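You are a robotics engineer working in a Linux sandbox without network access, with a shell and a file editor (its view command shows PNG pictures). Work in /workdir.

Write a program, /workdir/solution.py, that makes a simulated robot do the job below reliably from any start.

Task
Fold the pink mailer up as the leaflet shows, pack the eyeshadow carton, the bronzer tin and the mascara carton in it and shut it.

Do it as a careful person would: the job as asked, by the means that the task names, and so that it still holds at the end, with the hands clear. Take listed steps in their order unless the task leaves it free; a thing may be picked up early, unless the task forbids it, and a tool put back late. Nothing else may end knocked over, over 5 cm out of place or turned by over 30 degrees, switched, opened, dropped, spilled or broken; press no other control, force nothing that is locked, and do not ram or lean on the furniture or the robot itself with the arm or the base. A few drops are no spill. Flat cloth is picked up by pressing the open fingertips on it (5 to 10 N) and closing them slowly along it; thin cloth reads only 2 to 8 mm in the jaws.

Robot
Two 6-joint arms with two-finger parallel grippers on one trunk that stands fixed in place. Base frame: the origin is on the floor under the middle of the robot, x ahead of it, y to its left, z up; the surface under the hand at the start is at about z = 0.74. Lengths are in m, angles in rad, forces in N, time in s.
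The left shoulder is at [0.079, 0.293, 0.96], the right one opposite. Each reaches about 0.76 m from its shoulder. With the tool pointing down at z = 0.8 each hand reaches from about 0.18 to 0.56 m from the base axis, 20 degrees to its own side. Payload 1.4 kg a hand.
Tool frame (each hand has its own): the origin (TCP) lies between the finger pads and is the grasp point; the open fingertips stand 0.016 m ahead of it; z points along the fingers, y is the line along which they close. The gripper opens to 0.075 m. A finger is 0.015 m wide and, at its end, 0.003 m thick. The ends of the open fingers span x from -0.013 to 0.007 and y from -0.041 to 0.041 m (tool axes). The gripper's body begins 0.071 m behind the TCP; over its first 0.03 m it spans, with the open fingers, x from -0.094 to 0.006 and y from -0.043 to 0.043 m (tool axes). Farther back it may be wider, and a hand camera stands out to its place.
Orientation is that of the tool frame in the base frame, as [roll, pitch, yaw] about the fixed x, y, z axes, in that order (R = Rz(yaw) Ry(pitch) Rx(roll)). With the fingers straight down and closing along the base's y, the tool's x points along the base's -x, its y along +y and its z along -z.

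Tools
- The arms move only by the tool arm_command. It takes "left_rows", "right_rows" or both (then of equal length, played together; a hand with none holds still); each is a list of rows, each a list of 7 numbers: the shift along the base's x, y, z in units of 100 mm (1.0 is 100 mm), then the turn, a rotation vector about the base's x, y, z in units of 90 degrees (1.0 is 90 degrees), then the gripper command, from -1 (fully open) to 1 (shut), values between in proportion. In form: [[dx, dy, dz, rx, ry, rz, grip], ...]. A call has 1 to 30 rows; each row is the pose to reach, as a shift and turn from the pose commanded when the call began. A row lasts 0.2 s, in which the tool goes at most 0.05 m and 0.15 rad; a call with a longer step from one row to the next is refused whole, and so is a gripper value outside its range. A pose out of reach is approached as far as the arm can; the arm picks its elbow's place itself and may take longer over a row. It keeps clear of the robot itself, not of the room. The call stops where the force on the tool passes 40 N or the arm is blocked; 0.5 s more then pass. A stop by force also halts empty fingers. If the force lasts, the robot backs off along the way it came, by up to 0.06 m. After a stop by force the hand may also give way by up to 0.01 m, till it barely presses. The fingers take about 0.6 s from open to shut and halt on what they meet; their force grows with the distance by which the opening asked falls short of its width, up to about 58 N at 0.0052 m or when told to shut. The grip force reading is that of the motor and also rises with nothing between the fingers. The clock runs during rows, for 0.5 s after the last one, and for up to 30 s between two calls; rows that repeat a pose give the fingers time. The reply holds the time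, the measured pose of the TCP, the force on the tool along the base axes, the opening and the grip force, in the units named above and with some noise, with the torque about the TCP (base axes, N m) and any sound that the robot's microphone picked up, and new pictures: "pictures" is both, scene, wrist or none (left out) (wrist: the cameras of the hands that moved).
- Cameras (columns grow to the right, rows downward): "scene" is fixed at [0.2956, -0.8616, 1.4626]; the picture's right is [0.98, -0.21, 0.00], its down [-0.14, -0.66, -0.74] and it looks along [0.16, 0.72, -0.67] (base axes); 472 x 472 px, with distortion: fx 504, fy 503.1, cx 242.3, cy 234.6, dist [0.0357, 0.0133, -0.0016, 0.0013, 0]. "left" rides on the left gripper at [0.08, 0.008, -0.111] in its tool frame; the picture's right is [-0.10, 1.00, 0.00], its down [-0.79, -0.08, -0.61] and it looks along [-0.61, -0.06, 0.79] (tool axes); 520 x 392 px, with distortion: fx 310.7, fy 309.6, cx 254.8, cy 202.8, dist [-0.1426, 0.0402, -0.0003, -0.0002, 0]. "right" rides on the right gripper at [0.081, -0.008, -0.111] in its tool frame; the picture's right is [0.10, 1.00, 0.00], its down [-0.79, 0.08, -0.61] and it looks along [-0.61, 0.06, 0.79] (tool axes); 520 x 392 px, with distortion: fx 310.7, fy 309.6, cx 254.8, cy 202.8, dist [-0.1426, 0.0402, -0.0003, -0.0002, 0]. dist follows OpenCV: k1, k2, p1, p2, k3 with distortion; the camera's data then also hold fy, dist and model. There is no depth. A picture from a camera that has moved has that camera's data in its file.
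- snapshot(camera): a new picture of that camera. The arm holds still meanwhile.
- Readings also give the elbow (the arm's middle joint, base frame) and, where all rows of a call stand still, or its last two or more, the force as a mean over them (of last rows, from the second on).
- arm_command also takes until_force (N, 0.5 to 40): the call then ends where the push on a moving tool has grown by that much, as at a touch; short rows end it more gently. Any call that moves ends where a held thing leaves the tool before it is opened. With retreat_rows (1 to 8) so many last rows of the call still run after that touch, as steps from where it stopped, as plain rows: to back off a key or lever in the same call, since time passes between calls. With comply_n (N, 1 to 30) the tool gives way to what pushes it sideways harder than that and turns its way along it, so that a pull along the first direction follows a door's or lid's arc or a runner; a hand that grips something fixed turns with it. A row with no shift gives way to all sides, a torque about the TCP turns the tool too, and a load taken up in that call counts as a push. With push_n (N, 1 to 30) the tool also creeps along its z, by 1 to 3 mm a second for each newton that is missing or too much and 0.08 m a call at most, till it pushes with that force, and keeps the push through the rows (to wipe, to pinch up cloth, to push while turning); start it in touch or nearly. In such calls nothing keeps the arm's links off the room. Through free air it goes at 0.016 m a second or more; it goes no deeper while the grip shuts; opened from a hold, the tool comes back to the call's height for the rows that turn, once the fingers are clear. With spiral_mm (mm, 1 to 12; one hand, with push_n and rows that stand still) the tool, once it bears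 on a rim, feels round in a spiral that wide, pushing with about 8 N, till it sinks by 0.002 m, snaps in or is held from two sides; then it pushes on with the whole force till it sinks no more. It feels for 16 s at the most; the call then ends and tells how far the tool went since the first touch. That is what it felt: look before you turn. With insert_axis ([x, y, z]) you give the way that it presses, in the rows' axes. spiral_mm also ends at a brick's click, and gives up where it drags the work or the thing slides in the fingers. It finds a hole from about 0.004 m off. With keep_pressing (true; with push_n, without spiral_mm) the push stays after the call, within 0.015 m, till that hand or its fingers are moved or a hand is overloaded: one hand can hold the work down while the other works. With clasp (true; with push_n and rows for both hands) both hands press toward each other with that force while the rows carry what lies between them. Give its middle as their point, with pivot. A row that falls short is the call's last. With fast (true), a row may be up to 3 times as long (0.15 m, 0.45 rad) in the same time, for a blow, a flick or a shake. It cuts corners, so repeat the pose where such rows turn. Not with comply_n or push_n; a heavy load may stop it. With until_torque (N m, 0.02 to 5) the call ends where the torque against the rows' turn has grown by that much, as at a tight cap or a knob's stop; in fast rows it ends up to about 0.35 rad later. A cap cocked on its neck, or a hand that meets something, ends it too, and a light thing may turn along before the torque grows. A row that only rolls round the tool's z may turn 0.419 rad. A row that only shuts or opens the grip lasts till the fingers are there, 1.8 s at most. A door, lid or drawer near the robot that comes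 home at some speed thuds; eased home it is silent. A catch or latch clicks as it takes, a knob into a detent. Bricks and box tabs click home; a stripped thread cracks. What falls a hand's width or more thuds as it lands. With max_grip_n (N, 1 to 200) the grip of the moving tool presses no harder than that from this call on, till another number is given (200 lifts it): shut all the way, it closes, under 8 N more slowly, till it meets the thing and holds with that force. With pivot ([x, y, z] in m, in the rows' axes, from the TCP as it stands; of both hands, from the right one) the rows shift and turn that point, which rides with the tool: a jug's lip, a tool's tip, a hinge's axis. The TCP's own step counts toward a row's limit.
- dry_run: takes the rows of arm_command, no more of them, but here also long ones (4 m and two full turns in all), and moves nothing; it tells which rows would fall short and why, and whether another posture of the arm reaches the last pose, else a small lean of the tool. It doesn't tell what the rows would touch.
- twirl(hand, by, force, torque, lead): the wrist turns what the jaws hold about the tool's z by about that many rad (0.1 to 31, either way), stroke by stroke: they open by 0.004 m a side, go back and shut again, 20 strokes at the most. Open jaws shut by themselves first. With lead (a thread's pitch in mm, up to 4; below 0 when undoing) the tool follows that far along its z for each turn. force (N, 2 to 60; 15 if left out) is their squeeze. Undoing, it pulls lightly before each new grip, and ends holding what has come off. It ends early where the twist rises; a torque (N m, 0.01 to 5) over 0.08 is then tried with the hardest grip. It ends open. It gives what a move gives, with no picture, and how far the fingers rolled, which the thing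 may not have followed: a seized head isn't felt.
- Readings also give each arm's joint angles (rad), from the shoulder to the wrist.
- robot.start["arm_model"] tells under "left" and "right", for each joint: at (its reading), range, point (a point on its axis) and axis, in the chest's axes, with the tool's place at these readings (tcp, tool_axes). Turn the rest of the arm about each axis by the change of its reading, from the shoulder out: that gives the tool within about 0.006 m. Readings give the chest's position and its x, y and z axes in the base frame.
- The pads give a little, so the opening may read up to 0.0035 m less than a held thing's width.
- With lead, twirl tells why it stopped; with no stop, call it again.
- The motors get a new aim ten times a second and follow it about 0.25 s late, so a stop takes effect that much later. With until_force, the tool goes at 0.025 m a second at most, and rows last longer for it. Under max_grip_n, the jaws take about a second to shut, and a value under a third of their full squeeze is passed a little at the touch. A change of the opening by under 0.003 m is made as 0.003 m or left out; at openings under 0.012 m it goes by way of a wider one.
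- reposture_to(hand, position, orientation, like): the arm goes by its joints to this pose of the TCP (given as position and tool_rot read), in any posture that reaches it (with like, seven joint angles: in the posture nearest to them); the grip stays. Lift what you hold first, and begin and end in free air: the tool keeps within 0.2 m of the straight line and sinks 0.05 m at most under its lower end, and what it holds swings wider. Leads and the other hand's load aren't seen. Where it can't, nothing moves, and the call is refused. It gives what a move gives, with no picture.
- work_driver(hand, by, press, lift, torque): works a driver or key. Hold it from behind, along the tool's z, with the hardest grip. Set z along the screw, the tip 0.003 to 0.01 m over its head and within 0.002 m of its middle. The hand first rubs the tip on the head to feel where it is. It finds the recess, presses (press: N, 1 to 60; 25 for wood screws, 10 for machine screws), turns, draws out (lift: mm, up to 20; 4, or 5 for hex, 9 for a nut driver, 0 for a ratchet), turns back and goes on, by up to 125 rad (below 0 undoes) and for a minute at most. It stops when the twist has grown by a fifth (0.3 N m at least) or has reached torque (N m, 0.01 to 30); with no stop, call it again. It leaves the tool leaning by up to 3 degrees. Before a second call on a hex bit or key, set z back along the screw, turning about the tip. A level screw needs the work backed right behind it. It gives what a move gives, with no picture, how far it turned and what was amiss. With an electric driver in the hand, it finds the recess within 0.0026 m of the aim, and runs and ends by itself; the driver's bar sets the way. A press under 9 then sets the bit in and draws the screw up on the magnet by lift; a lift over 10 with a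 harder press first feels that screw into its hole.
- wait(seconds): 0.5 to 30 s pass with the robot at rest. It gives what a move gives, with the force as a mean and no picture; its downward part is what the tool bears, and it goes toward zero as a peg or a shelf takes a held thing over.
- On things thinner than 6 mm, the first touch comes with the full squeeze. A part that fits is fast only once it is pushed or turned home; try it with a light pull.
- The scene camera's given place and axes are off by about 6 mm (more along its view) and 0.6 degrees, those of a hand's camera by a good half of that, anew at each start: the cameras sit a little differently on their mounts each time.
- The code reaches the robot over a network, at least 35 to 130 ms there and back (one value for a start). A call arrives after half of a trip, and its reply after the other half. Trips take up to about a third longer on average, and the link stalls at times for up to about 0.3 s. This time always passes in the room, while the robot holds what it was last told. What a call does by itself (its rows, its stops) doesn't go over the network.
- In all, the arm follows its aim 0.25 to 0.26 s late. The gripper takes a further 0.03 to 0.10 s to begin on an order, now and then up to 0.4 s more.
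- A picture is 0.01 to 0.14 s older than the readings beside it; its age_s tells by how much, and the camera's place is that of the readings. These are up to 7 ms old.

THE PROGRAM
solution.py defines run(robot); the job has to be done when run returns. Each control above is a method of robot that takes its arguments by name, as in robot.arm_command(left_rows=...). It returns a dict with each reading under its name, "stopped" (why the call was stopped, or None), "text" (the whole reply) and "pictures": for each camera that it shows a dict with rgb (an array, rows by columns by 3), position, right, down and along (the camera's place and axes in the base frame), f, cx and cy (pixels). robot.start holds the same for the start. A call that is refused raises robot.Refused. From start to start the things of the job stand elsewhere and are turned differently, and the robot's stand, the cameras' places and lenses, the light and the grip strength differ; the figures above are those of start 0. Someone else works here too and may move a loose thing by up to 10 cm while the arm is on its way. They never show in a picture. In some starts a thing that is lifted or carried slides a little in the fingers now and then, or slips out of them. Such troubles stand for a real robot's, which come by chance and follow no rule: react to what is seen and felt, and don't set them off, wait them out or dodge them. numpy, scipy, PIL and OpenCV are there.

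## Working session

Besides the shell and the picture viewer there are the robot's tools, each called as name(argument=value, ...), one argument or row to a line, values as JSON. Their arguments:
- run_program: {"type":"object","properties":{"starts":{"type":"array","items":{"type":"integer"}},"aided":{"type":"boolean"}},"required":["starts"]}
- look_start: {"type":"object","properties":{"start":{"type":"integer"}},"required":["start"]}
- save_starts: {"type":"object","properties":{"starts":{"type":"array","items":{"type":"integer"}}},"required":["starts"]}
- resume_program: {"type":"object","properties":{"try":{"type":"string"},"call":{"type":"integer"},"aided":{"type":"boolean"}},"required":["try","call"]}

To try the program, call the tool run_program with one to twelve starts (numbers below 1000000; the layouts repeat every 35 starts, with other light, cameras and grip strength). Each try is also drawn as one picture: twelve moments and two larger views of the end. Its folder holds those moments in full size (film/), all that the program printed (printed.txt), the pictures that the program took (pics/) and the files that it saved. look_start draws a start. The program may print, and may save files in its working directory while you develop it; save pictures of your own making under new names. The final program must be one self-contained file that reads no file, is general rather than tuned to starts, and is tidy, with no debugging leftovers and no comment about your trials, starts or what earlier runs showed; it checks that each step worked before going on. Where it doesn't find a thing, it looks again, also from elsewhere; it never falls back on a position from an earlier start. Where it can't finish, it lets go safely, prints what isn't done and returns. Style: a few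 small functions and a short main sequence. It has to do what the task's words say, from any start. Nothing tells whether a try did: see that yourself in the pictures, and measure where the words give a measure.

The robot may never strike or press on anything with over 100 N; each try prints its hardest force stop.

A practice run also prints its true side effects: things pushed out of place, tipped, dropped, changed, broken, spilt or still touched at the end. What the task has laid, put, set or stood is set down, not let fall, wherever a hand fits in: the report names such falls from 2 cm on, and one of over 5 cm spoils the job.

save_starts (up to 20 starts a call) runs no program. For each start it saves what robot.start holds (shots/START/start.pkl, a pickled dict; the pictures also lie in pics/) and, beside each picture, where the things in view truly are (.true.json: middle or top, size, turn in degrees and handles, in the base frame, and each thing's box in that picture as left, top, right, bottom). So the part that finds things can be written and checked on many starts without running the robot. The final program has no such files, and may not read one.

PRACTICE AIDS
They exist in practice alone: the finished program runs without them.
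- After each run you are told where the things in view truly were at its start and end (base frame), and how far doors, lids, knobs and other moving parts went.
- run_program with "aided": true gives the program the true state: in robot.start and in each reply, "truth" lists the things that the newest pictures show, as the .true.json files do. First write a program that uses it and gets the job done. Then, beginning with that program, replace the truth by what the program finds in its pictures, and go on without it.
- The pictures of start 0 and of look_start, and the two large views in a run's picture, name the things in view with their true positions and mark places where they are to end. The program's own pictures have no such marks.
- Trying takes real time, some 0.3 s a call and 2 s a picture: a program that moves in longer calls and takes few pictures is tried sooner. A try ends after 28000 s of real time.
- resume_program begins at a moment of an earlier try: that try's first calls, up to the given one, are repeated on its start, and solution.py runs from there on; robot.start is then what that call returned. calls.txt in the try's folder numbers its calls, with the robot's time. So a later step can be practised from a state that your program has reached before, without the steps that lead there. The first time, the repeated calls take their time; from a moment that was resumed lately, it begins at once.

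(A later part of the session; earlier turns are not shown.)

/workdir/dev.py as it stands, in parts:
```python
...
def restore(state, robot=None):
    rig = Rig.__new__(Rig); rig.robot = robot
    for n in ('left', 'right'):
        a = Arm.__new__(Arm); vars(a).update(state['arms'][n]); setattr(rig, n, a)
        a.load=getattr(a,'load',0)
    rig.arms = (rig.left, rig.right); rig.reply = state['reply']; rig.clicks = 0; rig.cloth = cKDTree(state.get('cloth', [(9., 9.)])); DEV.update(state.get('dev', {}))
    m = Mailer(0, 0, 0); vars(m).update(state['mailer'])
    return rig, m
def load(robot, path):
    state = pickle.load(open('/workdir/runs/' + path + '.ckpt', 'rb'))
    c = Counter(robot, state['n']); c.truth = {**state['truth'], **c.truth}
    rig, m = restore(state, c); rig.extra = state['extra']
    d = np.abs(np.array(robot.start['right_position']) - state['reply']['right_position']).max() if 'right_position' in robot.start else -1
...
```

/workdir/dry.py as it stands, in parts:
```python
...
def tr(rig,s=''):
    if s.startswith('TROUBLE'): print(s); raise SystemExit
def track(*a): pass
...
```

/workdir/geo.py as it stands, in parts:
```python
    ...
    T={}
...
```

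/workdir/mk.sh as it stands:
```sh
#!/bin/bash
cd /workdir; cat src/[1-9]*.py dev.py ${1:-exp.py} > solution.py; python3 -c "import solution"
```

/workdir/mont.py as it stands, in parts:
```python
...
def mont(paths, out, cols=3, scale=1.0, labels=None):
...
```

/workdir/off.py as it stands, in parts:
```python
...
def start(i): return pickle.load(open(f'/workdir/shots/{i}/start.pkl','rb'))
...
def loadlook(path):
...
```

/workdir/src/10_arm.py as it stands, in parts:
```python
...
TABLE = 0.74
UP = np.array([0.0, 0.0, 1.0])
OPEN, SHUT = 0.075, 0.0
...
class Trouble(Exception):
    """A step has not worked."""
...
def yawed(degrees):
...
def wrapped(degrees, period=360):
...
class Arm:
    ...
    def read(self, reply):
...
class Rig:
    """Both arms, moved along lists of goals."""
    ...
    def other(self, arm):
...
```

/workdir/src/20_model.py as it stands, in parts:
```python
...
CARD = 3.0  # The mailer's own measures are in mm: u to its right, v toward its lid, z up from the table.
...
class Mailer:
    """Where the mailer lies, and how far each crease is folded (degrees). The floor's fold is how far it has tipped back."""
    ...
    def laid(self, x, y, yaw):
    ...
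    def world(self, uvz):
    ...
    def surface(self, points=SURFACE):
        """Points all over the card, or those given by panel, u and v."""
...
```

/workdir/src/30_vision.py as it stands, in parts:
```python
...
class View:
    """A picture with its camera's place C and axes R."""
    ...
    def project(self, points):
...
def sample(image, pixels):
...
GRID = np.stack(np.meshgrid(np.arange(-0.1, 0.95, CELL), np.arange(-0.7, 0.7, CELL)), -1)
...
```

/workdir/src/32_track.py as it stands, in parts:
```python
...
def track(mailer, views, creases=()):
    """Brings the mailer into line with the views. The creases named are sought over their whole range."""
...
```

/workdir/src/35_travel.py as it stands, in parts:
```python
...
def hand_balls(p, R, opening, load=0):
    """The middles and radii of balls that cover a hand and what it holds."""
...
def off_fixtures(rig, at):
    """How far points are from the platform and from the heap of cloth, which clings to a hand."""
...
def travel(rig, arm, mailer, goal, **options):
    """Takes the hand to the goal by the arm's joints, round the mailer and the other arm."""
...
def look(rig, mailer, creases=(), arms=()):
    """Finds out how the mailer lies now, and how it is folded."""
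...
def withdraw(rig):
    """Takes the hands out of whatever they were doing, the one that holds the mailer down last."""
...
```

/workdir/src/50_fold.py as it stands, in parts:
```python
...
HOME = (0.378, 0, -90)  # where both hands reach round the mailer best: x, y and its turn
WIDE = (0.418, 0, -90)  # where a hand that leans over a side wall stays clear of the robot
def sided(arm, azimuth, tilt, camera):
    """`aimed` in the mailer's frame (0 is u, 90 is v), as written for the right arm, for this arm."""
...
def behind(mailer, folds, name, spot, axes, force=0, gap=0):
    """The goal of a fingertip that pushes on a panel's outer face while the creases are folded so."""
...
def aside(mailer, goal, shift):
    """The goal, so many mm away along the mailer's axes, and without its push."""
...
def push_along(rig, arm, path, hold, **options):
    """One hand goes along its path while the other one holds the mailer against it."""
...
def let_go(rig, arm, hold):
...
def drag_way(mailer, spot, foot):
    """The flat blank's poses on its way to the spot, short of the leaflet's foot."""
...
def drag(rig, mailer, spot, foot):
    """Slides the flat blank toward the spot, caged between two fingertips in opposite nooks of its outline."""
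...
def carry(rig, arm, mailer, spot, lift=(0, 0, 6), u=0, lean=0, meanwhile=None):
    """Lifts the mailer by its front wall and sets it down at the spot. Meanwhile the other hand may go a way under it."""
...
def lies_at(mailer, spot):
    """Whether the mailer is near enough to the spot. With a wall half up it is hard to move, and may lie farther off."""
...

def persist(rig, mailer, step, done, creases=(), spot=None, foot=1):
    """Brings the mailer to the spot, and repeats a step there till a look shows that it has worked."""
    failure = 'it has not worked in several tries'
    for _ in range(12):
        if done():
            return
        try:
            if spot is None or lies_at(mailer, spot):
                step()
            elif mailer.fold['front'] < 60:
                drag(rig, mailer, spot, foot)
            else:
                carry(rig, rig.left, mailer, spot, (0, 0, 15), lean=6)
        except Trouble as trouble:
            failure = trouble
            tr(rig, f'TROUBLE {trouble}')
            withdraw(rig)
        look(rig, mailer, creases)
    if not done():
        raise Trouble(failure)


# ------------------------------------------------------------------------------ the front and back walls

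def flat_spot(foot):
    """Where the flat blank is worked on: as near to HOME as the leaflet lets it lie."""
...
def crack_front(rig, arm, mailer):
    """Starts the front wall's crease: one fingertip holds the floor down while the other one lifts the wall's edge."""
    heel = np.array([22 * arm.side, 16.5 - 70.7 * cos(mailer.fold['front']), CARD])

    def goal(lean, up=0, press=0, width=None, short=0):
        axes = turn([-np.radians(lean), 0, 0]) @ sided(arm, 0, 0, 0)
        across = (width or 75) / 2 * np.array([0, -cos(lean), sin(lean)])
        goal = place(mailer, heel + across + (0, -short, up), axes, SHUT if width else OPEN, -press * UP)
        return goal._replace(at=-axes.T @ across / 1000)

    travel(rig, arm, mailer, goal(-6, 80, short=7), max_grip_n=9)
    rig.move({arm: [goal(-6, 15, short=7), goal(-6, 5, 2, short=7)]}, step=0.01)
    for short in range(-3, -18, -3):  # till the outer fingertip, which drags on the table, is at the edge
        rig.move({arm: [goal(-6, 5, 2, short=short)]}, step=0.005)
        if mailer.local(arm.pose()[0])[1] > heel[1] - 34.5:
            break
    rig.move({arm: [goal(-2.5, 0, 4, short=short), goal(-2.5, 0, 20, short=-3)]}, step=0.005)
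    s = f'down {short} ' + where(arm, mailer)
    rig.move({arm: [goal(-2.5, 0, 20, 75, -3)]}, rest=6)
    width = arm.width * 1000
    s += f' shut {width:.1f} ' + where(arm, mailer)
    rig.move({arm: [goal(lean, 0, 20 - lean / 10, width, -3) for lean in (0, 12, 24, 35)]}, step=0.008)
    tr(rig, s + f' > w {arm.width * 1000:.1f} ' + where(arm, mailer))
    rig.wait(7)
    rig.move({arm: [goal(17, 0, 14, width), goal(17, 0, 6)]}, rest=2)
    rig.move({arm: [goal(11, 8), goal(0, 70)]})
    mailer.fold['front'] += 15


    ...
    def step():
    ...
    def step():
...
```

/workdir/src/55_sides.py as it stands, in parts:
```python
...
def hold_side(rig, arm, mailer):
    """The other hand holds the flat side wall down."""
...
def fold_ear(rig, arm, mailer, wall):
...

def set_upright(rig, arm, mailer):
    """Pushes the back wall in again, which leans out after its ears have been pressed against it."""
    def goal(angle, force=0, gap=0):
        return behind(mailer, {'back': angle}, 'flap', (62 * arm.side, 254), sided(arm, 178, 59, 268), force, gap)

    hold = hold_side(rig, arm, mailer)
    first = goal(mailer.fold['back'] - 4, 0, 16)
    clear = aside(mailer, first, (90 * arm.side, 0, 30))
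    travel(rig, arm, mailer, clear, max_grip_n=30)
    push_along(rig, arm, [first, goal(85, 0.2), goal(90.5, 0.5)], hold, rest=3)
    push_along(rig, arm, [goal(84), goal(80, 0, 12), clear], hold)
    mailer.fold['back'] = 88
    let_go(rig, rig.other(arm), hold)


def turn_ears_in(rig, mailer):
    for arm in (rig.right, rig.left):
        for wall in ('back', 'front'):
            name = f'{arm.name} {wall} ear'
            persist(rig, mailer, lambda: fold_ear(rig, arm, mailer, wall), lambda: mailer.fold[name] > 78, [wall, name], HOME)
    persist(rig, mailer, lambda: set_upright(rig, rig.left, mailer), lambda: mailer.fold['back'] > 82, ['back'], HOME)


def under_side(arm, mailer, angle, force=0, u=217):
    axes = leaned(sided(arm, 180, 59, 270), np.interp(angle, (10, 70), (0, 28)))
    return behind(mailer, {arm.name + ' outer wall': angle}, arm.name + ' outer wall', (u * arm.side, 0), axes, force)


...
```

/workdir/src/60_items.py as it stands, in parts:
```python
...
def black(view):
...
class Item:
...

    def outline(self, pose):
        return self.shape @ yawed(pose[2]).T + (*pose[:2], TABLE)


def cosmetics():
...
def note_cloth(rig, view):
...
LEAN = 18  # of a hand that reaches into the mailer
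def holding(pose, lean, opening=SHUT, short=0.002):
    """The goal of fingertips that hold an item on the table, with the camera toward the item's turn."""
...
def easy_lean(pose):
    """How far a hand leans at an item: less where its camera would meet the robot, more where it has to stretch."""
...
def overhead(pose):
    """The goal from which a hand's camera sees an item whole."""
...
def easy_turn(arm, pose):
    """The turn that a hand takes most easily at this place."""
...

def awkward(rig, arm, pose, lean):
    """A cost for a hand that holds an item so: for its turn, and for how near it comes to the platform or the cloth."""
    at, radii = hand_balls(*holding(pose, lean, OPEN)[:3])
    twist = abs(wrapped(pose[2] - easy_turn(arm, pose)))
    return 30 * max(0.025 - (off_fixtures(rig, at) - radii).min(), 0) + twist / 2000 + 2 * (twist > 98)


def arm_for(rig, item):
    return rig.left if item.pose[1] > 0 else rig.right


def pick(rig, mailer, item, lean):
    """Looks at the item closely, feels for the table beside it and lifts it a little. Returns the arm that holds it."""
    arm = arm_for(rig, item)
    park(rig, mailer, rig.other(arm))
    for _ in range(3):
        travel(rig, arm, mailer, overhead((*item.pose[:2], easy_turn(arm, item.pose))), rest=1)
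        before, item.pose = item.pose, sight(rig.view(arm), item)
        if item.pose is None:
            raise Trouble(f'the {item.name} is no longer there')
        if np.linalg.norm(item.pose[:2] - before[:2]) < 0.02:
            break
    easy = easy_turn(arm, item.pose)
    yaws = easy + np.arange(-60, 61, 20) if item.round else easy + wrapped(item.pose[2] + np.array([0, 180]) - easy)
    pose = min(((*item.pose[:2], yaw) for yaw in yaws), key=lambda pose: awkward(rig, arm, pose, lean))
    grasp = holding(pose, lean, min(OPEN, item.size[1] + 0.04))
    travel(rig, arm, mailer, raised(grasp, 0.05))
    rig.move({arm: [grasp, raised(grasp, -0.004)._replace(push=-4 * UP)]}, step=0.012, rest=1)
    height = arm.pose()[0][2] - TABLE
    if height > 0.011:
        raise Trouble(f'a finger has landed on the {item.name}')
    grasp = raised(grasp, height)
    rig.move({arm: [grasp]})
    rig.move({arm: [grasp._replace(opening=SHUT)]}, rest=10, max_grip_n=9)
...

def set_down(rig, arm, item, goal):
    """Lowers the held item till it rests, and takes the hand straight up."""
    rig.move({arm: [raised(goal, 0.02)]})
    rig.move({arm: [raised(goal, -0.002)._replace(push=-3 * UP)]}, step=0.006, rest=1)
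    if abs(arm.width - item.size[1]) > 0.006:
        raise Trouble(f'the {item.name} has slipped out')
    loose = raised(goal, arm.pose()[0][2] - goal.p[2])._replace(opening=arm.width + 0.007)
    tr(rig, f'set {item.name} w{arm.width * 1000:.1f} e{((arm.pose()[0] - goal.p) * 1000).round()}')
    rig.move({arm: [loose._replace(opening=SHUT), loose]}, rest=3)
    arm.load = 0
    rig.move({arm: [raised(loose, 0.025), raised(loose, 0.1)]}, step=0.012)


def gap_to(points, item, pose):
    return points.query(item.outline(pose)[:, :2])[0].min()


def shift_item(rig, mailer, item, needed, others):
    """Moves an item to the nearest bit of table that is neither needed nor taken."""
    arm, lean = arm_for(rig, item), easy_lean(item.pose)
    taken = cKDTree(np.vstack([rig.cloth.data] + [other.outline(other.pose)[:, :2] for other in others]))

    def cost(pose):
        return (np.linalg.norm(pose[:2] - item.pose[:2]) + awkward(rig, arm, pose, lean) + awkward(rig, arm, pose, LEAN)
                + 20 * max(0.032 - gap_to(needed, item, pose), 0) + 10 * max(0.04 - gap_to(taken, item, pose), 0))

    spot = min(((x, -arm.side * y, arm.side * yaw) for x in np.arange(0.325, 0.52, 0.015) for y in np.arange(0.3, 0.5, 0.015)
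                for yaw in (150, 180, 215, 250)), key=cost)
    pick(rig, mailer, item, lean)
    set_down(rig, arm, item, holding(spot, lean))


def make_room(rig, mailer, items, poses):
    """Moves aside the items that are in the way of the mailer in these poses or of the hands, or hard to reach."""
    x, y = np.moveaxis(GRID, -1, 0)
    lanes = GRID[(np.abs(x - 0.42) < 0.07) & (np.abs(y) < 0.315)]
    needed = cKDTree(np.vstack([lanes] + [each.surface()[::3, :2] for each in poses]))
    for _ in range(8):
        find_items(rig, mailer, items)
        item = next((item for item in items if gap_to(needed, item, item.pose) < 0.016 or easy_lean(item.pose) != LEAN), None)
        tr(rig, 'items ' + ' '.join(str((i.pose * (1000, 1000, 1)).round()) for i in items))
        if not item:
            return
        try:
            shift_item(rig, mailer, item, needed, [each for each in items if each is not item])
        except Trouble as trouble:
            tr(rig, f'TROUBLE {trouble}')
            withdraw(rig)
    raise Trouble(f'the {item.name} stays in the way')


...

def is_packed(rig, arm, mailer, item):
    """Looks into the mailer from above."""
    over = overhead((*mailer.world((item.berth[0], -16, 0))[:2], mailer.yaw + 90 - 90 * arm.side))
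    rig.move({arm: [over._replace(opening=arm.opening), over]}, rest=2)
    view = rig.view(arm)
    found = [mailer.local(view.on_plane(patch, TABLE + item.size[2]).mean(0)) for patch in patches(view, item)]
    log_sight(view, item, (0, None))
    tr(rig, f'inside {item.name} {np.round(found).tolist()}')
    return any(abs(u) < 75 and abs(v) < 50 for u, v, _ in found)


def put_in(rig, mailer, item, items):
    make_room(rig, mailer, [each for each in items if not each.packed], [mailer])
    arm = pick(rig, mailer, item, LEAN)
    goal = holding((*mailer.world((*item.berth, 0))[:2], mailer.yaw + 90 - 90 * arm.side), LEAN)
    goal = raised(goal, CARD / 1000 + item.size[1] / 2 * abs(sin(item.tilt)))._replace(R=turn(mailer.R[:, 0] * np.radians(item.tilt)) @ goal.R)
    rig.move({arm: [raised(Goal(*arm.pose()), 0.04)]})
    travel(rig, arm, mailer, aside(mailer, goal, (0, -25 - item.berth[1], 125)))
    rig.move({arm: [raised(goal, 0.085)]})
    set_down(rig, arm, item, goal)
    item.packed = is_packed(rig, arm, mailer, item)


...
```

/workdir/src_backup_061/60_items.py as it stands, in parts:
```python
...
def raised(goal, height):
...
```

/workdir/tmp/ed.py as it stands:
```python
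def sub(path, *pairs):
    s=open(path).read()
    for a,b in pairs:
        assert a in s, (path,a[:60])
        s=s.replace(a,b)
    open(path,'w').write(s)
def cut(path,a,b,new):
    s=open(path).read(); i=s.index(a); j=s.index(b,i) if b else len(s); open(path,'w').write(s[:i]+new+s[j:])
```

```bash
cd /workdir; cat geom.py | head -80; grep -n "" runs/066_start17/log.txt | cut -c1-220 | sed -n 1,70p
```

```text
exec(open('/workdir/off.py').read())
from scipy.spatial import cKDTree
def _box(x,y,z,s=9):
    g=[np.linspace(a,b,max(2,int((b-a)/s)+2)) for a,b in (x,y,z)]; P=np.stack(np.meshgrid(*g),-1).reshape(-1,3)
    return P[((P==[x[0],y[0],z[0]])|(P==[x[1],y[1],z[1]])).any(1)]
def _finger():
    P=[]
    for d in (0,4,8,13,19,26,33,40,47,54,60,66,72,80,88,98):
        x0=np.interp(d,[0,46,59,66,72],[-5,-44,-59,-74,-92]); t=np.interp(d,[0,20,40,60,88],[2,5.5,10,18,27])
        for x in np.linspace(x0,5.5,max(2,int((5.5-x0)/8)+2)):
            P+=[(x,0,-d),(x,t,-d)]
        P+=[(x0,t/2,-d),(5.5,t/2,-d)]
    return np.array(P)
FING=_finger()
_a=np.linspace(0,2*np.pi,16,endpoint=False)
BODY=np.vstack([_box((-95,6),(-44,44),(-116,-84)),[(-45+30*np.cos(a),30*np.sin(a),z) for a in _a for z in np.arange(-120,-215,-10)],_box((-15,70),(-8,8),(-141,-129)),_box((62,102),(-25,25),(-152,-112))])
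def cloud(a,q,w,true=True):
    p,R,P,A=a.true_chain(q+a.sag(q),a.error) if true else a.chain(q)
    if not true: p=p+R@TIP
    F=FING+(0,w*500,0); H=np.vstack([F,F*(1,-1,1),BODY])
    links=np.vstack([np.linspace(P[i],P[j],n) for i,j,n in ((2,3,14),(3,4,5))]+[[P[3]+A[3]*.015,P[3]-A[3]*.015]])
    return p+H@R.T/1000, -H[:,2]*(np.arange(len(H))<2*len(F))+200*(np.arange(len(H))>=2*len(F)), links
DT=np.array([cv2.distanceTransform(1-p.mask,cv2.DIST_L2,5) for p in PANELS.values()])
def panel_dist(m,P,skip=()):
    R,t=m.frames(); X=np.einsum('kji,knj->kni',R,P[None]-t[:,None])*1000
    u=np.clip(np.round(X[...,0]+260),0,519).astype(int); v=np.clip(np.round(X[...,1]+140),0,459).astype(int)
    out=np.hypot(X[...,0]+260-u,X[...,1]+140-v); D=np.hypot(DT[np.arange(len(R))[:,None],v,u]+np.where(out>1,out,0),X[...,2])-1.5
    for s in skip: D[NAMES.index(s)]=1e3
    return D
def platform(P): return np.hypot(np.maximum(P[:,0]-.14,0),np.maximum(np.maximum(P[:,2]-.915,.80-P[:,2]),0))*1000
def clearances(m,items,skip=(),tip=25):
    "items: list of (arm, goal, seed q). Returns dict of clearances in mm"
    out={}; sent=[]; qs=[]
    for a,g,q0 in items:
        g=Goal(*g); a.lead=np.zeros(6); q,e=a.solve(g.p,g.R,q0); a.aim=q; s=a.aim_at(q,np.array(g.push,float),g.at); n=a.name[0]; qs.append(q)
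        P,depth,links=cloud(a,q,g.opening); far=depth>tip
        D=panel_dist(m,P[far],skip); k=D.min(1).argmin(); out[n+':'+short(NAMES[k])]=D.min()
        out[n+':table']=min((P[far,2].min()-TABLE)*1000+5,(links[:,2].min()-TABLE)*1000-40)
        out[n+':linkcard']=panel_dist(m,links).min()-38
        S=cloud(a,s,g.opening,False); sent.append(S)
        out[n+':plat']=min(platform(S[0]).min(),platform(S[2]).min()-35)-15
        out[n+':lim']=np.minimum(s-a.range[:,0],a.range[:,1]-s).min()*150-e*3000
        if len(items)>1: sent.append((P,depth,links))
    if len(items)>1:
        d=[]
        for A,B in ((sent[0],sent[2]),(sent[1],sent[3])):
            TA,TB=cKDTree(A[0]),cKDTree(B[0]); d.append(min(TA.query(B[0][::2])[0].min()*1000,TA.query(B[2])[0].min()*1000-38,TB.query(A[2])[0].min()*1000-38,cKDTree(A[2]).query(B[2])[0].min()*1000-76))
        out['hands']=min(d)-20
    return out,qs
def brief(c,lim=25): return ' '.join(f'{k}={v:.0f}' for k,v in sorted(c.items(),key=lambda x:x[1]) if v<lim)
def fresh():
    rig=Rig(type('R',(),dict(start=start(19)))); return rig
def picture(m,items,eyes=((-.1,-.5,1.1),(.36,0,1.7),(.36,-.9,.85)),f=900):
    ims=[]
    for eye in eyes:
        eye=np.array(eye,float); look=m.centre+(0,0,.08); z=unit(look-eye); x=unit(np.cross(z,UP if abs(z[2])<.95 else (1,0,0))); y=np.cross(z,x)
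        v=View(dict(rgb=np.zeros((420,520,3),np.uint8),position=eye,right=x,down=y,along=z,f=f*np.linalg.norm(look-eye),cx=260,cy=210)); im=np.full((420,520,3),255,np.uint8)
        for n,p in PANELS.items(): cv2.polylines(im,[v.project(m.on(n,np.c_[p.outline,0*p.outline[:,0]])).round().astype(np.int32)],True,(150,80,220),1,cv2.LINE_AA)
        for (a,g,q),col in zip(items,((200,60,0),(0,130,0))):
            P,d,l=cloud(a,a.solve(g[0],g[1],q)[0],Goal(*g).opening)
            for uv in v.project(P): cv2.circle(im,tuple(np.round(uv).astype(int)),0,col,-1)
            for uv in v.project(l): cv2.circle(im,tuple(np.round(uv).astype(int)),int(f*.035),col,1)
        ims.append(im)
    return ims
if False:
    rig,m=restore(pickle.load(open('runs/011_start19/cal.ckpt','rb'))); L,a=rig.arms
    for t,w in ((15,.03),(20,.03),(25,.03)):
        R=m.R@facing((0,sin(t),-cos(t)),(1,0,0)); p=m.world([50,-135.2,20])+R@[0,np.sign(R[:,1]@m.R[:,1])*w/2,0]
        print(t,brief(clearances(m,[(a,(p,R,w),a.q)])[0]))
    for f,h,N,C,u,t,w in (((.25,-.15,-1),(-70,10,3),23,12,30,4,.075),((.6,0,-.8),(-35,15,3),20,9,40,10,.045)):
      for th in (0,5,15):
        R=m.R@facing((0,sin(t),-cos(t)),(1,0,0)); p=m.folded({'front':th}).on('front',(u,-127.2,-1.5))+R@[0,np.sign(R[:,1]@m.R[:,1])*w/2,0]; F=m.R@[0,C,0]
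        print(th,brief(clearances(m,[(a,(p,R,w,F),a.q),(L,(m.world(h),m.R@facing(f,(0,-1,0)),0,-N*UP-.6*F),L.q)])[0],60))
def aimed(az,tilt,cam):
    "fingers tilted from straight down by tilt toward azimuth az (0=+u, 90=+v); camera toward azimuth cam"
    return turn(np.radians(tilt)*np.array([sin(az),-cos(az),0]))@facing((0,0,-1),(cos(cam),sin(cam),0))
def score(frames,x,xcs=(.345,.385),show=False,cap=22,tip=25):
    tot=[]
    for xc in xcs:
        m0=Mailer(xc,0,-90); qs=None
1:52 misfit [1 1 2 1 2 2 2 2 2 1 1 1 2 2 1 2 2 4 2 3 2 1 1 2] @400,-43,0,-40,0 eyes=323,347,8,-128,0 bron=489,441,8,24,0 masc=379,-386,9,5,0
2:frame (array([ 0.00402169, -0.00638978]), np.float64(-1.2192092931536465))
3:foot 0.7520000000000008
4:# making room for the blank
5:57 items [ 380. -373.    6.] [314. 352.  52.] [479. 447. 129.] 
6:60 == 395,-37,-39 err -1,-1,1.1 | 
7:# the front wall
8:64 dragged l[-152.   70.    5.] e[0. 7. 4.] r[153. -70.  -0.] e[ 1. -7. -0.] @394,-12,1,-89,0
9:69 == 388,-6,-88 err -2,-0,0.6 | 
10:73 dragged l[-156.  -57.    1.] e[-4.  6.  1.] r[155.  60.   1.] e[ 3. -3.  1.] @381,-7,1,-121,0
11:78 == 377,-1,-120 err -0,0,1.3 | 
12:88 TROUBLE stopped in row 18 (right hand): the force on the tool passed its limit at 40 N (the readings are from after the stop); the commanded pose is now the measured one @386,-8,1,-121,0 FW=4
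13:100 == 382,-3,-120 err -1,-0,1.3 | 
14:110 down -15 r[ 23. -86.   1.] e[1. 2. 0.] shut 71.7 r[ 23. -87.   2.] e[1. 2. 0.] > w 67.2 r[ 21. -81.  24.] e[-1. -1.  0.] @392,-11,0,-120,0 FW=36
15:116 == 387,-5,-120 err -1,0,0.4 | FW=16
16:125 down -12 r[ 24. -83.   2.] e[2. 3. 0.] shut 73.5 r[ 24. -83.   2.] e[2. 3. 0.] > w 64.8 r[ 23. -79.  24.] e[ 1. -0. -0.] @397,-13,0,-120,0 FW=53
17:131 == 392,-7,-120 err -1,-0,0.3 | FW=27
18:136 front l[-54. -17.  32.] e[ 1. -5.  4.] FW=143 LFE=-17 RFE=-17
19:143 == 394,-8,-120 err -0,-1,0.7 LFE:-9/-13 | FW=87 LFE=-13 RFE=-13
20:# the back wall
21:146 pinched 2.4 l[ -1. -60.  44.] e[-1. -1. -3.] 
22:153 == 370,-0,-118 err -1,-0,0.5 LFE:-10/-13 | @375,-6,1,-118,0
23:156 pinched 2.4 l[ -1. -60.  44.] e[-1. -2. -3.] @373,-5,1,-119,0
24:164 == 369,7,-116 err -1,0,1.3 | @374,0,1,-117,0
25:173 pressed r[65.  5. 43.] e[ 3. -5.  9.] @376,2,0,-115,0 BW=145 LBE=-16 lid=2 RBE=-16
26:180 == 370,7,-114 err -2,-1,1.3 LFE:-10/-13 | BW=90 FW=77 LBE=-20
27:# the ears
28:183 pinched 2.8 l[ -0. -67.  44.] e[-0.  0. -1.] 
29:190 == 379,1,-90 err -1,-1,0.7 | @384,-5,0,-91,0 BW=86 FW=87
30:194 right back ear r[60. 42. 22.] e[-1.  7.  4.] @382,-5,1,-91,0 BW=74 RBE=159
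31:201 == 378,2,-91 err -0,0,0.3 | RBE=95
32:205 right front ear r[ 63. -36.  14.] e[ 1. -1. -3.] FW=82 RFE=154
33:212 == 377,2,-91 err -1,0,0.2 | RFE=92
34:216 left back ear l[-64.  34.  19.] e[-2. -4. -3.] @381,-5,8,-91,3 BW=61 LBE=142 ROW=2
35:223 == 376,1,-91 err -1,0,0.3 | @381,-5,0,-91,0 LBE=85 ROW=0
36:227 left front ear l[-61. -36.  18.] e[ 1.  0. -1.] BW=66 FW=79 LFE=157
37:234 == 375,1,-91 err -2,-0,0.4 | LFE=94
38:237 TROUBLE a pose is out of the left arm's reach 
39:246 == 376,2,-91 err -2,0,0.5 | 
40:249 TROUBLE a pose is out of the left arm's reach 
41:258 == 375,1,-91 err -3,-0,0.4 | 
42:261 TROUBLE a pose is out of the left arm's reach 
43:270 == 375,1,-91 err -3,-0,0.4 | 
44:273 TROUBLE a pose is out of the left arm's reach 
45:282 == 375,1,-91 err -3,-0,0.4 | 
46:285 TROUBLE a pose is out of the left arm's reach 
47:294 == 376,1,-91 err -2,-0,0.4 | 
48:297 TROUBLE a pose is out of the left arm's reach 
49:306 == 375,1,-91 err -3,-0,0.4 | 
50:309 TROUBLE a pose is out of the left arm's reach 
51:318 == 375,1,-91 err -3,-0,0.5 | 
52:321 TROUBLE a pose is out of the left arm's reach 
53:IK left 6mm 1deg [0.555 0.174 0.923] [-0.05  1.2   0.45  1.4   0.53 -0.02]
54:331 == 376,1,-91 err -2,-0,0.4 | 
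55:334 TROUBLE a pose is out of the left arm's reach 
56:343 == 376,1,-91 err -2,-0,0.4 | 
57:345 TROUBLE a pose is out of the left arm's reach 
58:357 == 376,1,-91 err -2,-0,0.4 | 
59:360 TROUBLE a pose is out of the left arm's reach 
60:369 == 376,0,-91 err -2,-1,0.4 | 
61:372 TROUBLE a pose is out of the left arm's reach 
62:IK left 13mm 6deg [0.554 0.174 0.911] [-0.05  1.42  0.06  1.51  0.53 -0.03]
63:382 == 375,1,-91 err -3,-0,0.4 | 
64:FAILED a pose is out of the left arm's reach
```

```bash
cd /workdir; cat > tmp/t1.py <<'EOF'
exec(open('/workdir/off.py').read())
vs,m,e=loadlook('runs/066_start19/sight028.pkl'); v=vs[0]
def g(a,lo,hi): return cv2.applyColorMap((np.clip((a-lo)/(hi-lo),0,1)*255).astype(np.uint8),cv2.COLORMAP_JET)
mont([v.rgb[...,::-1],np.clip(v.rgb[...,::-1]*2.5,0,255).astype(np.uint8),g(black(v),0,2),g(v.pink,-.1,.5)],'tmp/a.png',2,1,['rgb','x2.5','black 0..2','pink -.1...5'])
EOF
python3 tmp/t1.py
```

```text
(no output)
```

View /workdir/tmp/a.png

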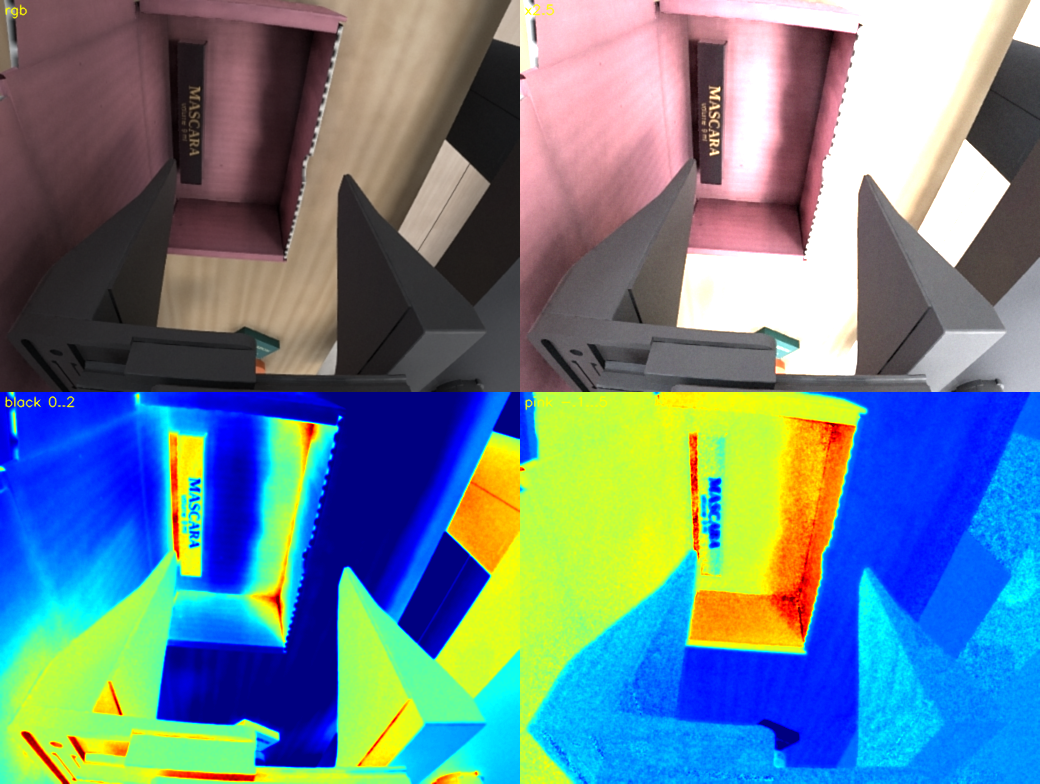

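```bash
cd /workdir; cat > tmp/e1.py <<'EOF'
exec(open('tmp/ed.py').read())
cut('src/55_sides.py','def set_upright','def under_side','''def set_upright(rig, arm, mailer):
    """Pushes the back wall in again, which leans out after its ears have been pressed against it."""
    def goal(angle, force=0, gap=0):
        return behind(mailer, {'back': angle}, 'lid', (62 * arm.side, 185), sided(arm, 190, 59, 280), force, gap)

    hold = hold_side(rig, arm, mailer)
    first = goal(mailer.fold['back'] - 4, 0, 14)
    clear = aside(mailer, first, (100 * arm.side, 0, 50))
    travel(rig, arm, mailer, clear, max_grip_n=30)
    push_along(rig, arm, [first, goal(85, 0.4), goal(91, 0.8)], hold, rest=3)
    push_along(rig, arm, [goal(84), goal(80, 0, 12), clear], hold)
    mailer.fold['back'] = 88
    let_go(rig, rig.other(arm), hold)


def turn_ears_in(rig, mailer):
    for wall, spot in (('front', WIDE), ('back', HOME)):
        for arm in rig.arms:
            name = f'{arm.name} {wall} ear'
            persist(rig, mailer, lambda: fold_ear(rig, arm, mailer, wall), lambda: mailer.fold[name] > 78, [wall, name], spot)
    persist(rig, mailer, lambda: set_upright(rig, rig.left, mailer), lambda: mailer.fold['back'] > 82, ['back'], HOME)


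''')
cut('src/50_fold.py','def persist','# ------------------------------------------------------------------------------ the front','''def persist(rig, mailer, step, done, creases=(), spot=None, foot=1):
    """Brings the mailer to the spot, and repeats a step there till a look shows that it has worked."""
    troubles = []
    for _ in range(12):
        if done() or len(troubles) > 4:
            break
        try:
            if spot is None or lies_at(mailer, spot):
                step()
            elif mailer.fold['front'] < 60:
                drag(rig, mailer, spot, foot)
            else:
                carry(rig, rig.left, mailer, spot, (0, 0, 15), lean=6)
        except Trouble as trouble:
            troubles.append(trouble)
            tr(rig, f'TROUBLE {trouble}')
            withdraw(rig)
        look(rig, mailer, creases)
    if not done():
        raise Trouble(troubles[-1] if troubles else 'a step has not worked in several tries')


''')
sub('src/50_fold.py',("short=7), max_grip_n=9)","short=7), max_grip_n=11)"),
 ("goal(lean, 0, 20 - lean / 10, width, -3) for lean in (0, 12, 24, 35)]}, step=0.008)","goal(lean, 0, 20 - lean / 7, width, -3) for lean in (0, 12, 24, 33)]}, step=0.012)"))
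cut('src/60_items.py','def awkward','def arm_for','''def awkward(rig, arm, pose, lean, others):
    """A cost for a hand that holds an item so: for its turn, and for how near it comes to the fixtures or the other items."""
    at, radii = hand_balls(*holding(pose, lean, OPEN)[:3])
    room = np.minimum(off_fixtures(rig, at), others.query(at)[0] + 0.017) - radii
    twist = abs(wrapped(pose[2] - easy_turn(arm, pose)))
    return 30 * max(0.025 - room.min(), 0) + twist / 2000 + 2 * (twist > 98)


def all_but(item, items):
    """The other items that lie on the table, as points."""
    return cKDTree(np.vstack([(9, 9, 9)] + [each.outline(each.pose, scale) for each in items for scale in (0.3, 0.65, 1)
                                            if each is not item and not each.packed]))


''')
sub('src/60_items.py',("""    def outline(self, pose):
        return self.shape @ yawed(pose[2]).T + (*pose[:2], TABLE)""","""    def outline(self, pose, scale=1):
        return self.shape * (scale, scale, 1) @ yawed(pose[2]).T + (*pose[:2], TABLE)"""),
 ("def pick(rig, mailer, item, lean):","def pick(rig, mailer, item, lean, others):"),
 ("key=lambda pose: awkward(rig, arm, pose, lean))\n    grasp","key=lambda pose: awkward(rig, arm, pose, lean, others))\n    grasp"),
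 ("shift_item(rig, mailer, item, needed, [each for each in items if each is not item])","shift_item(rig, mailer, item, needed, all_but(item, items))"),
 ("arm = pick(rig, mailer, item, LEAN)","arm = pick(rig, mailer, item, LEAN, all_but(item, items))"))
cut('src/60_items.py','def set_down','def make_room','''def set_down(rig, arm, item, goal):
    """Lowers the held item till it rests, a little aside where it lands on something, and takes the hand straight up."""
    height = 0.01
    for x, y in ((0, 0), (0, 1), (0, -1), (-1, 0), (1, 0), (0, 0)):
        spot = goal._replace(p=goal.p + 0.01 * np.array([x, y, 0]))
        rig.move({arm: [raised(spot, height + 0.01)]})
        rig.move({arm: [raised(spot, -0.002)._replace(push=-3 * UP)]}, step=0.006, rest=1)
        height = arm.pose()[0][2] - goal.p[2]
        tr(rig, f'set {item.name} w{arm.width * 1000:.1f} e{((arm.pose()[0] - spot.p) * 1000).round()}')
        if abs(arm.width - item.size[1]) > 0.006:
            raise Trouble(f'the {item.name} has slipped out')
        if height < 0.011:
            break
    loose = raised(spot, height)._replace(opening=arm.width + 0.007)
    rig.move({arm: [loose._replace(opening=SHUT), loose]}, rest=3)
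    arm.load = 0
    rig.move({arm: [raised(loose, 0.025), raised(loose, 0.1)]}, step=0.012)


def gap_to(points, item, pose):
    return points.query(item.outline(pose)[:, :points.m])[0].min()


def free_spot(rig, item, needed, others):
    """The nearest pose for an item on a bit of table that is neither needed nor taken."""
    arm = arm_for(rig, item)

    def cost(pose):
        lacks = np.array([0.032, 0.022, 0.02]) - [gap_to(points, item, pose) for points in (needed, others, rig.cloth)]
        return (np.linalg.norm(pose[:2] - item.pose[:2]) + np.maximum(lacks, 0) @ (40, 200, 200)
                + sum(awkward(rig, arm, pose, lean, others) for lean in {easy_lean(item.pose), LEAN}))

    return min(((x, -arm.side * y, arm.side * yaw) for x in np.arange(0.31, 0.56, 0.015) for y in np.arange(0.3, 0.56, 0.015)
                for yaw in (150, 180, 215, 250)), key=cost)


def shift_item(rig, mailer, item, needed, others):
    lean = easy_lean(item.pose)
    spot = free_spot(rig, item, needed, others)
    set_down(rig, pick(rig, mailer, item, lean, others), item, holding(spot, lean))


''')
cut('src/60_items.py','def is_packed','def put_in','''def is_packed(rig, arm, mailer, item):
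    """Looks into the mailer from above, for an outline about the item's berth with more of its colour inside than outside."""
    over = overhead((*mailer.world((item.berth[0], -16, 0))[:2], mailer.yaw + 90 - 90 * arm.side))
    rig.move({arm: [over._replace(opening=arm.opening), over]}, rest=2)
    view = rig.view(arm)
    likeness = item.colour(view)

    def along_rim(shift, margin):
        pose = (*mailer.world((*item.berth, 0) + shift)[:2], mailer.yaw)
        top = np.split(item.outline(pose, 1), 2)[1]
        outward = np.split(item.shape / item.size, 2)[0] @ mailer.R.T
        return sample(likeness, view.project(top + 2 * margin * outward + CARD / 1000 * UP)[None])

    shifts = np.array([(u, v, 0) for u in range(-21, 22, 3) for v in range(-15, 16, 3)])
    contrast = max(np.percentile(along_rim(shift, -0.004), 35) - np.percentile(along_rim(shift, 0.005), 35) for shift in shifts)
    log_sight(view, item, (0, None))
    tr(rig, f'inside {item.name} {contrast:.2f}')
    return contrast > 0.45


''')
EOF
python3 tmp/e1.py; ./mk.sh
cat > tmp/t2.py <<'EOF'
exec(open('/workdir/off.py').read())
rig,m=restore(pickle.load(open('runs/066_start19/s6.ckpt','rb')))
vs,_,e=loadlook('runs/066_start19/sight028.pkl')
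class R: 
    def move(s,*a,**k): pass
    def view(s,a): return vs[0]
def tr(r,s): print(s)
def log_sight(*a): pass
m=m.laid(*HOME)
L=sorted(glob.glob('runs/066_start19/look*.pkl')); 
for f in L:
    _,mm,e=loadlook(f)
    if e['n']>336: track(mm,_,e['creases']); m=mm; print(f); break
for it in cosmetics(): print(is_packed(R(),rig.right,m,it))
it=cosmetics()[0]; it.berth=(0,-5); print(is_packed(R(),rig.right,m,it)); it.berth=(0,-35); print(is_packed(R(),rig.right,m,it))
EOF
python3 tmp/t2.py; cat shots/15/pics/*scene*.true.json | python3 -c "
import json,sys
d=json.load(sys.stdin)
for t in (d if isinstance(d,list) else d.get('things',d)):
    if 'mailer ' not in t['name']: print({k:t[k] for k in t if k!='box'})"
```

```text
runs/066_start19/look0345.pkl
inside mascara carton 0.79
True
inside eyeshadow carton 0.10
False
inside bronzer tin 0.07
False
inside mascara carton 0.35
False
inside mascara carton 0.64
True
{'name': 'pink mailer', 'centre': [0.317, -0.014, 0.741], 'size': [0.196, 0.113, 0.003], 'yaw': -154.0, 'tilt': 0, 'foot_top_z': [0.74, 0.743]}
{'name': 'eyeshadow carton', 'centre': [0.249, 0.218, 0.748], 'size': [0.078, 0.052, 0.016], 'yaw': -65.0, 'tilt': 0, 'foot_top_z': [0.74, 0.756]}
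{'name': 'bronzer tin', 'centre': [0.459, 0.25, 0.748], 'size': [0.054, 0.054, 0.016], 'yaw': 127.0, 'tilt': 0, 'foot_top_z': [0.74, 0.756]}
{'name': 'mascara carton', 'centre': [0.346, -0.503, 0.749], 'size': [0.125, 0.02, 0.019], 'yaw': -103.0, 'tilt': 0, 'foot_top_z': [0.74, 0.759]}
```

```bash
cd /workdir; cat > tmp/t3.py <<'EOF'
exec(open('/workdir/off.py').read())
import json
from multiprocessing import Pool
def job(i):
    st=start(i); rig=Rig(type('R',(),dict(start=st)))
    T={}
    for f in glob.glob(f'shots/{i}/pics/*.true.json'):
        d=json.load(open(f)); T.update({t['name']:t for t in (d if isinstance(d,list) else d['things'])})
    for c in ('scene','left'): note_cloth(rig,View(st['pictures'][c]))
    items=cosmetics()
    if not all(it.name in T for it in items): return i,'missing '+str([it.name for it in items if it.name not in T]),None
    for it in items: it.pose=np.array([*T[it.name]['centre'][:2],T[it.name]['yaw']])
    t=T['pink mailer']; m=Mailer(*t['centre'][:2],t['yaw'])
    lf=[k for k in T if 'leaflet' in k]; foot=T[lf[0]]['centre'][0]-.04 if lf else .75
    poses=drag_way(m, flat_spot(foot), foot) + [m.laid(*HOME), m.laid(*WIDE)]
    x, y = np.moveaxis(GRID, -1, 0)
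    lanes = GRID[(np.abs(x - 0.42) < 0.07) & (np.abs(y) < 0.315)]
    needed = cKDTree(np.vstack([lanes] + [each.surface()[::3, :2] for each in poses]))
    im=np.full((420,260,3),255,np.uint8)
    def px(P): return np.c_[(P[:,0]-.15)*380,(.56-P[:,1])*380].round().astype(np.int32)
    for p in px(needed.data): cv2.circle(im,tuple(p),0,(220,200,255),-1)
    for p in px(rig.cloth.data[rig.cloth.data[:,0]<2]): cv2.circle(im,tuple(p),1,(0,0,255),-1)
    for it in items: cv2.polylines(im,[px(it.outline(it.pose)[:24])],True,(150,150,150),1)
    out=''
    for k in range(6):
        item = next((item for item in items if gap_to(needed, item, item.pose) < 0.016 or easy_lean(item.pose) != LEAN), None)
        if not item: break
        t0=time.time(); o=all_but(item,items); s=np.array(free_spot(rig,item,needed,o)); t0=time.time()-t0
        out+=f' {item.name[:3]}->{(s*(1000,1000,1)).round().astype(int).tolist()} g'+','.join('%d'%min(99,1000*gap_to(p,item,s)) for p in (needed,o,rig.cloth))+' a%.2f'%awkward(rig,arm_for(rig,item),s,LEAN,o)
        item.pose=s
    for it in items: cv2.polylines(im,[px(it.outline(it.pose)[:24])],True,(0,120,0),2)
    return i,out+(' %.1fs'%t0 if out else ''),im
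R=Pool(8).map(job,range(35))
for i,o,im in R: print(i,o)
mont([im for i,o,im in R if im is not None],'tmp/a.png',9,.62,[str(i) for i,o,im in R if im is not None])
EOF
nproc; time python3 tmp/t3.py; for x in .365 .378 .391; do AT=$x,0,-90 LIM=8 python3 dry.py .8 3 3; done
```

```text
2
0  eye->[370, 375, -180] g37,99,99 a0.00 1.8s
1  eye->[325, 375, -180] g36,99,99 a0.00 1.7s
2  eye->[325, 375, -180] g36,49,99 a0.00 bro->[415, 375, -180] g36,24,99 a0.00 1.9s
3  mas->[430, -360, 180] g38,99,99 a0.00 eye->[325, 375, -180] g36,57,99 a0.00 bro->[550, 300, -180] g34,99,99 a0.01 1.9s
4  mas->[415, -360, 180] g38,99,99 a0.00 1.8s
5  mas->[460, -360, 180] g38,99,99 a0.00 1.6s
6  eye->[310, 375, -215] g31,63,99 a0.02 bro->[310, 465, -150] g99,22,99 a0.01 1.6s
7  eye->[340, 375, -180] g37,99,99 a0.00 bro->[400, 450, -180] g99,26,82 a0.00 2.0s
8  mas->[370, -360, 180] g38,99,99 a0.00 eye->[370, 375, -180] g37,81,99 a0.00 2.0s
9  bro->[550, 315, -180] g35,24,99 a0.01 2.8s
10  eye->[310, 375, -215] g31,88,92 a0.02 bro->[310, 465, -250] g99,22,87 a0.20 1.7s
11  eye->[400, 375, -180] g36,99,81 a0.00 1.9s
12  bro->[550, 405, -180] g50,51,97 a0.00 2.8s
13  eye->[310, 405, -150] g32,99,99 a0.01 bro->[535, 360, -180] g40,99,99 a0.00 1.8s
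14  eye->[385, 375, -180] g36,99,94 a0.00 bro->[400, 465, -180] g99,37,91 a0.01 1.9s
15  eye->[310, 375, -250] g34,99,82 a0.04 bro->[310, 540, -150] g99,93,99 a0.00 1.9s
16  mas->[310, -435, 150] g99,99,99 a0.01 eye->[310, 390, -215] g42,84,99 a0.02 bro->[550, 300, -180] g34,99,99 a0.01 1.6s
17 
18  eye->[355, 375, -180] g37,26,99 a0.00 bro->[550, 300, -215] g35,99,85 a0.01 2.0s
19  eye->[310, 360, -150] g36,47,99 a0.02 bro->[340, 465, -180] g99,36,87 a0.01 1.5s
20  mas->[340, -360, 180] g38,99,99 a0.00 1.9s
21  eye->[385, 375, -180] g36,99,99 a0.00 bro->[550, 315, -215] g35,99,87 a0.01 2.6s
22 
23  eye->[370, 375, -180] g37,61,99 a0.00 bro->[550, 300, -215] g35,99,73 a0.07 1.7s
24  eye->[310, 420, -150] g88,44,99 a0.01 bro->[370, 495, -180] g99,24,94 a0.01 1.7s
25  mas->[370, -390, 180] g68,99,99 a0.00 eye->[310, 360, -150] g36,99,74 a0.02 bro->[550, 300, -180] g34,99,85 a0.01 0.6s
26  eye->[370, 375, -180] g37,99,99 a0.00 1.6s
27  mas->[355, -360, 180] g38,99,99 a0.00 bro->[385, 390, -180] g40,24,99 a0.00 1.6s
28  mas->[460, -360, 180] g38,99,99 a0.00 bro->[550, 315, -180] g35,22,99 a0.01 2.5s
29  eye->[430, 375, -180] g37,99,75 a0.00 bro->[340, 375, -180] g37,24,99 a0.00 0.9s
30  eye->[385, 375, -180] g36,99,84 a0.00 1.7s
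31  eye->[370, 375, -180] g37,99,99 a0.00 1.4s
32  eye->[355, 375, -180] g37,99,70 a0.00 bro->[355, 465, -180] g99,37,91 a0.01 1.2s
33  eye->[340, 375, -180] g37,82,96 a0.00 bro->[355, 465, -180] g99,37,91 a0.01 0.5s
34  mas->[475, -360, 180] g38,99,99 a0.00 eye->[325, 375, -180] g36,99,99 a0.00 0.9s
# the ears
TROUBLE a pose is out of the left arm's reach
# the ears
TROUBLE a pose is out of the left arm's reach
# the ears
TROUBLE a pose is out of the left arm's reach
real	0m18.460s
user	0m35.025s
sys	0m0.800s
```

View /workdir/tmp/a.png

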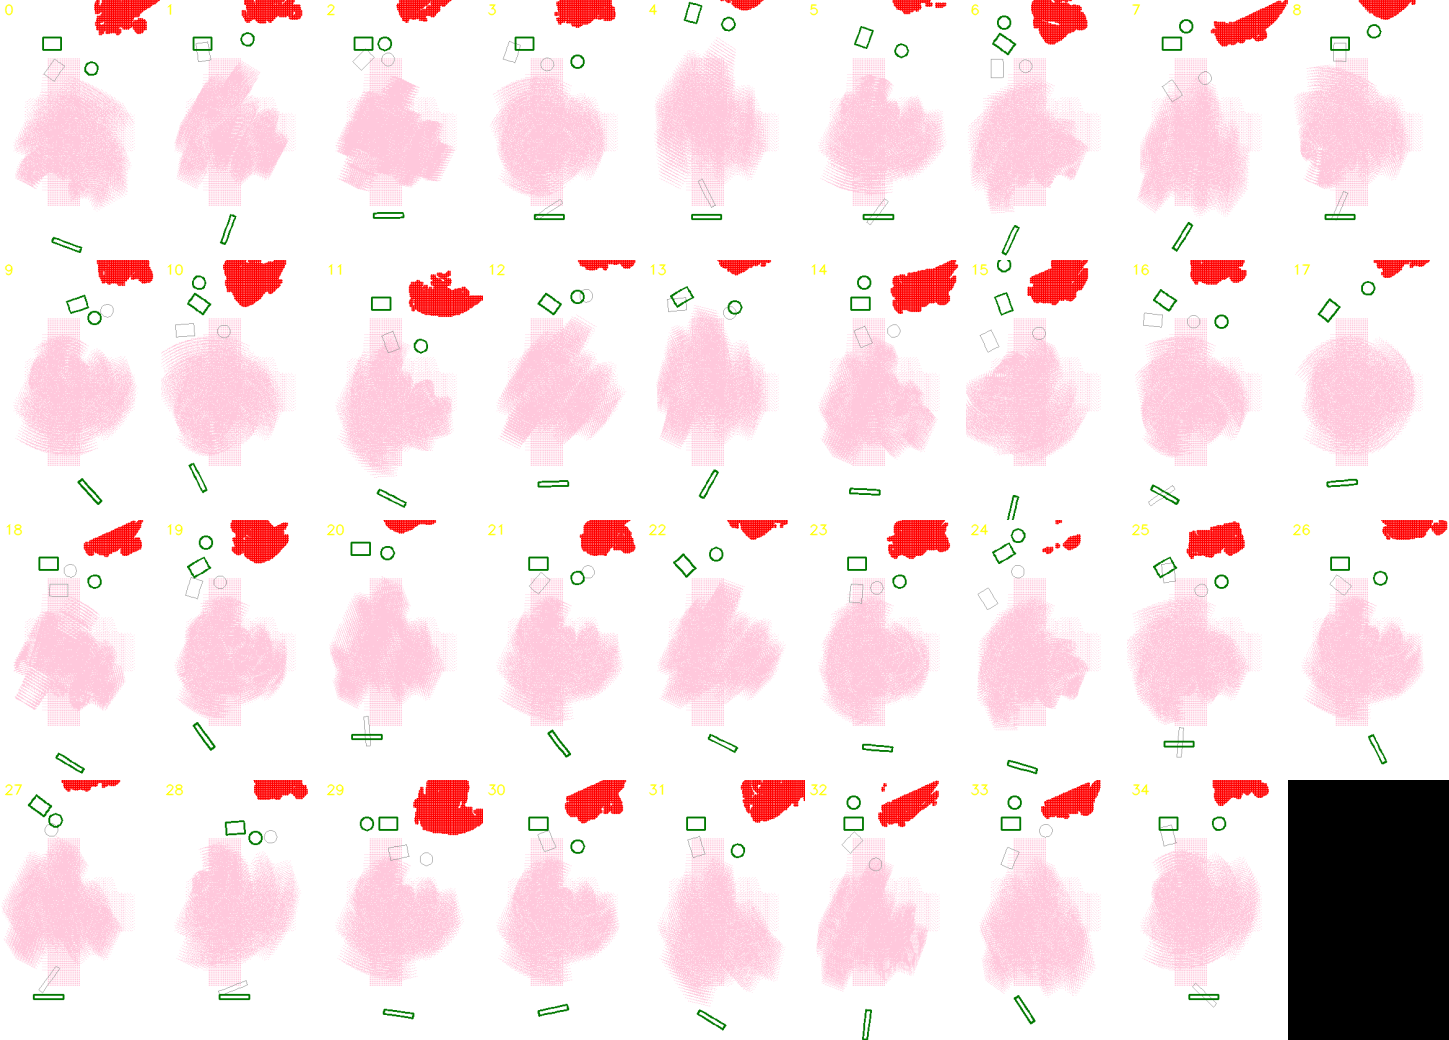

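```bash
cd /workdir; sed -i "s/if s.startswith('TROUBLE'): print(s); raise SystemExit/if s.startswith('TROUBLE'): import traceback; print(s, [f'{f.name}:{f.lineno}' for f in traceback.extract_tb(sys.exc_info()[2])]); raise SystemExit/" dry.py; AT=.378,0,-90 LIM=8 python3 dry.py .8 3 3; grep -n "travel(rig, arm, mailer, aside(mailer, first, (45 \* arm.side, 0, 40)" src/55_sides.py
```

```text
# the ears
TROUBLE a pose is out of the left arm's reach ['persist:119', '<lambda>:54', 'set_upright:42', 'travel:84']
24:    travel(rig, arm, mailer, aside(mailer, first, (45 * arm.side, 0, 40) if wall == 'back' else (10 * arm.side, -25, 80)), max_grip_n=30)
```

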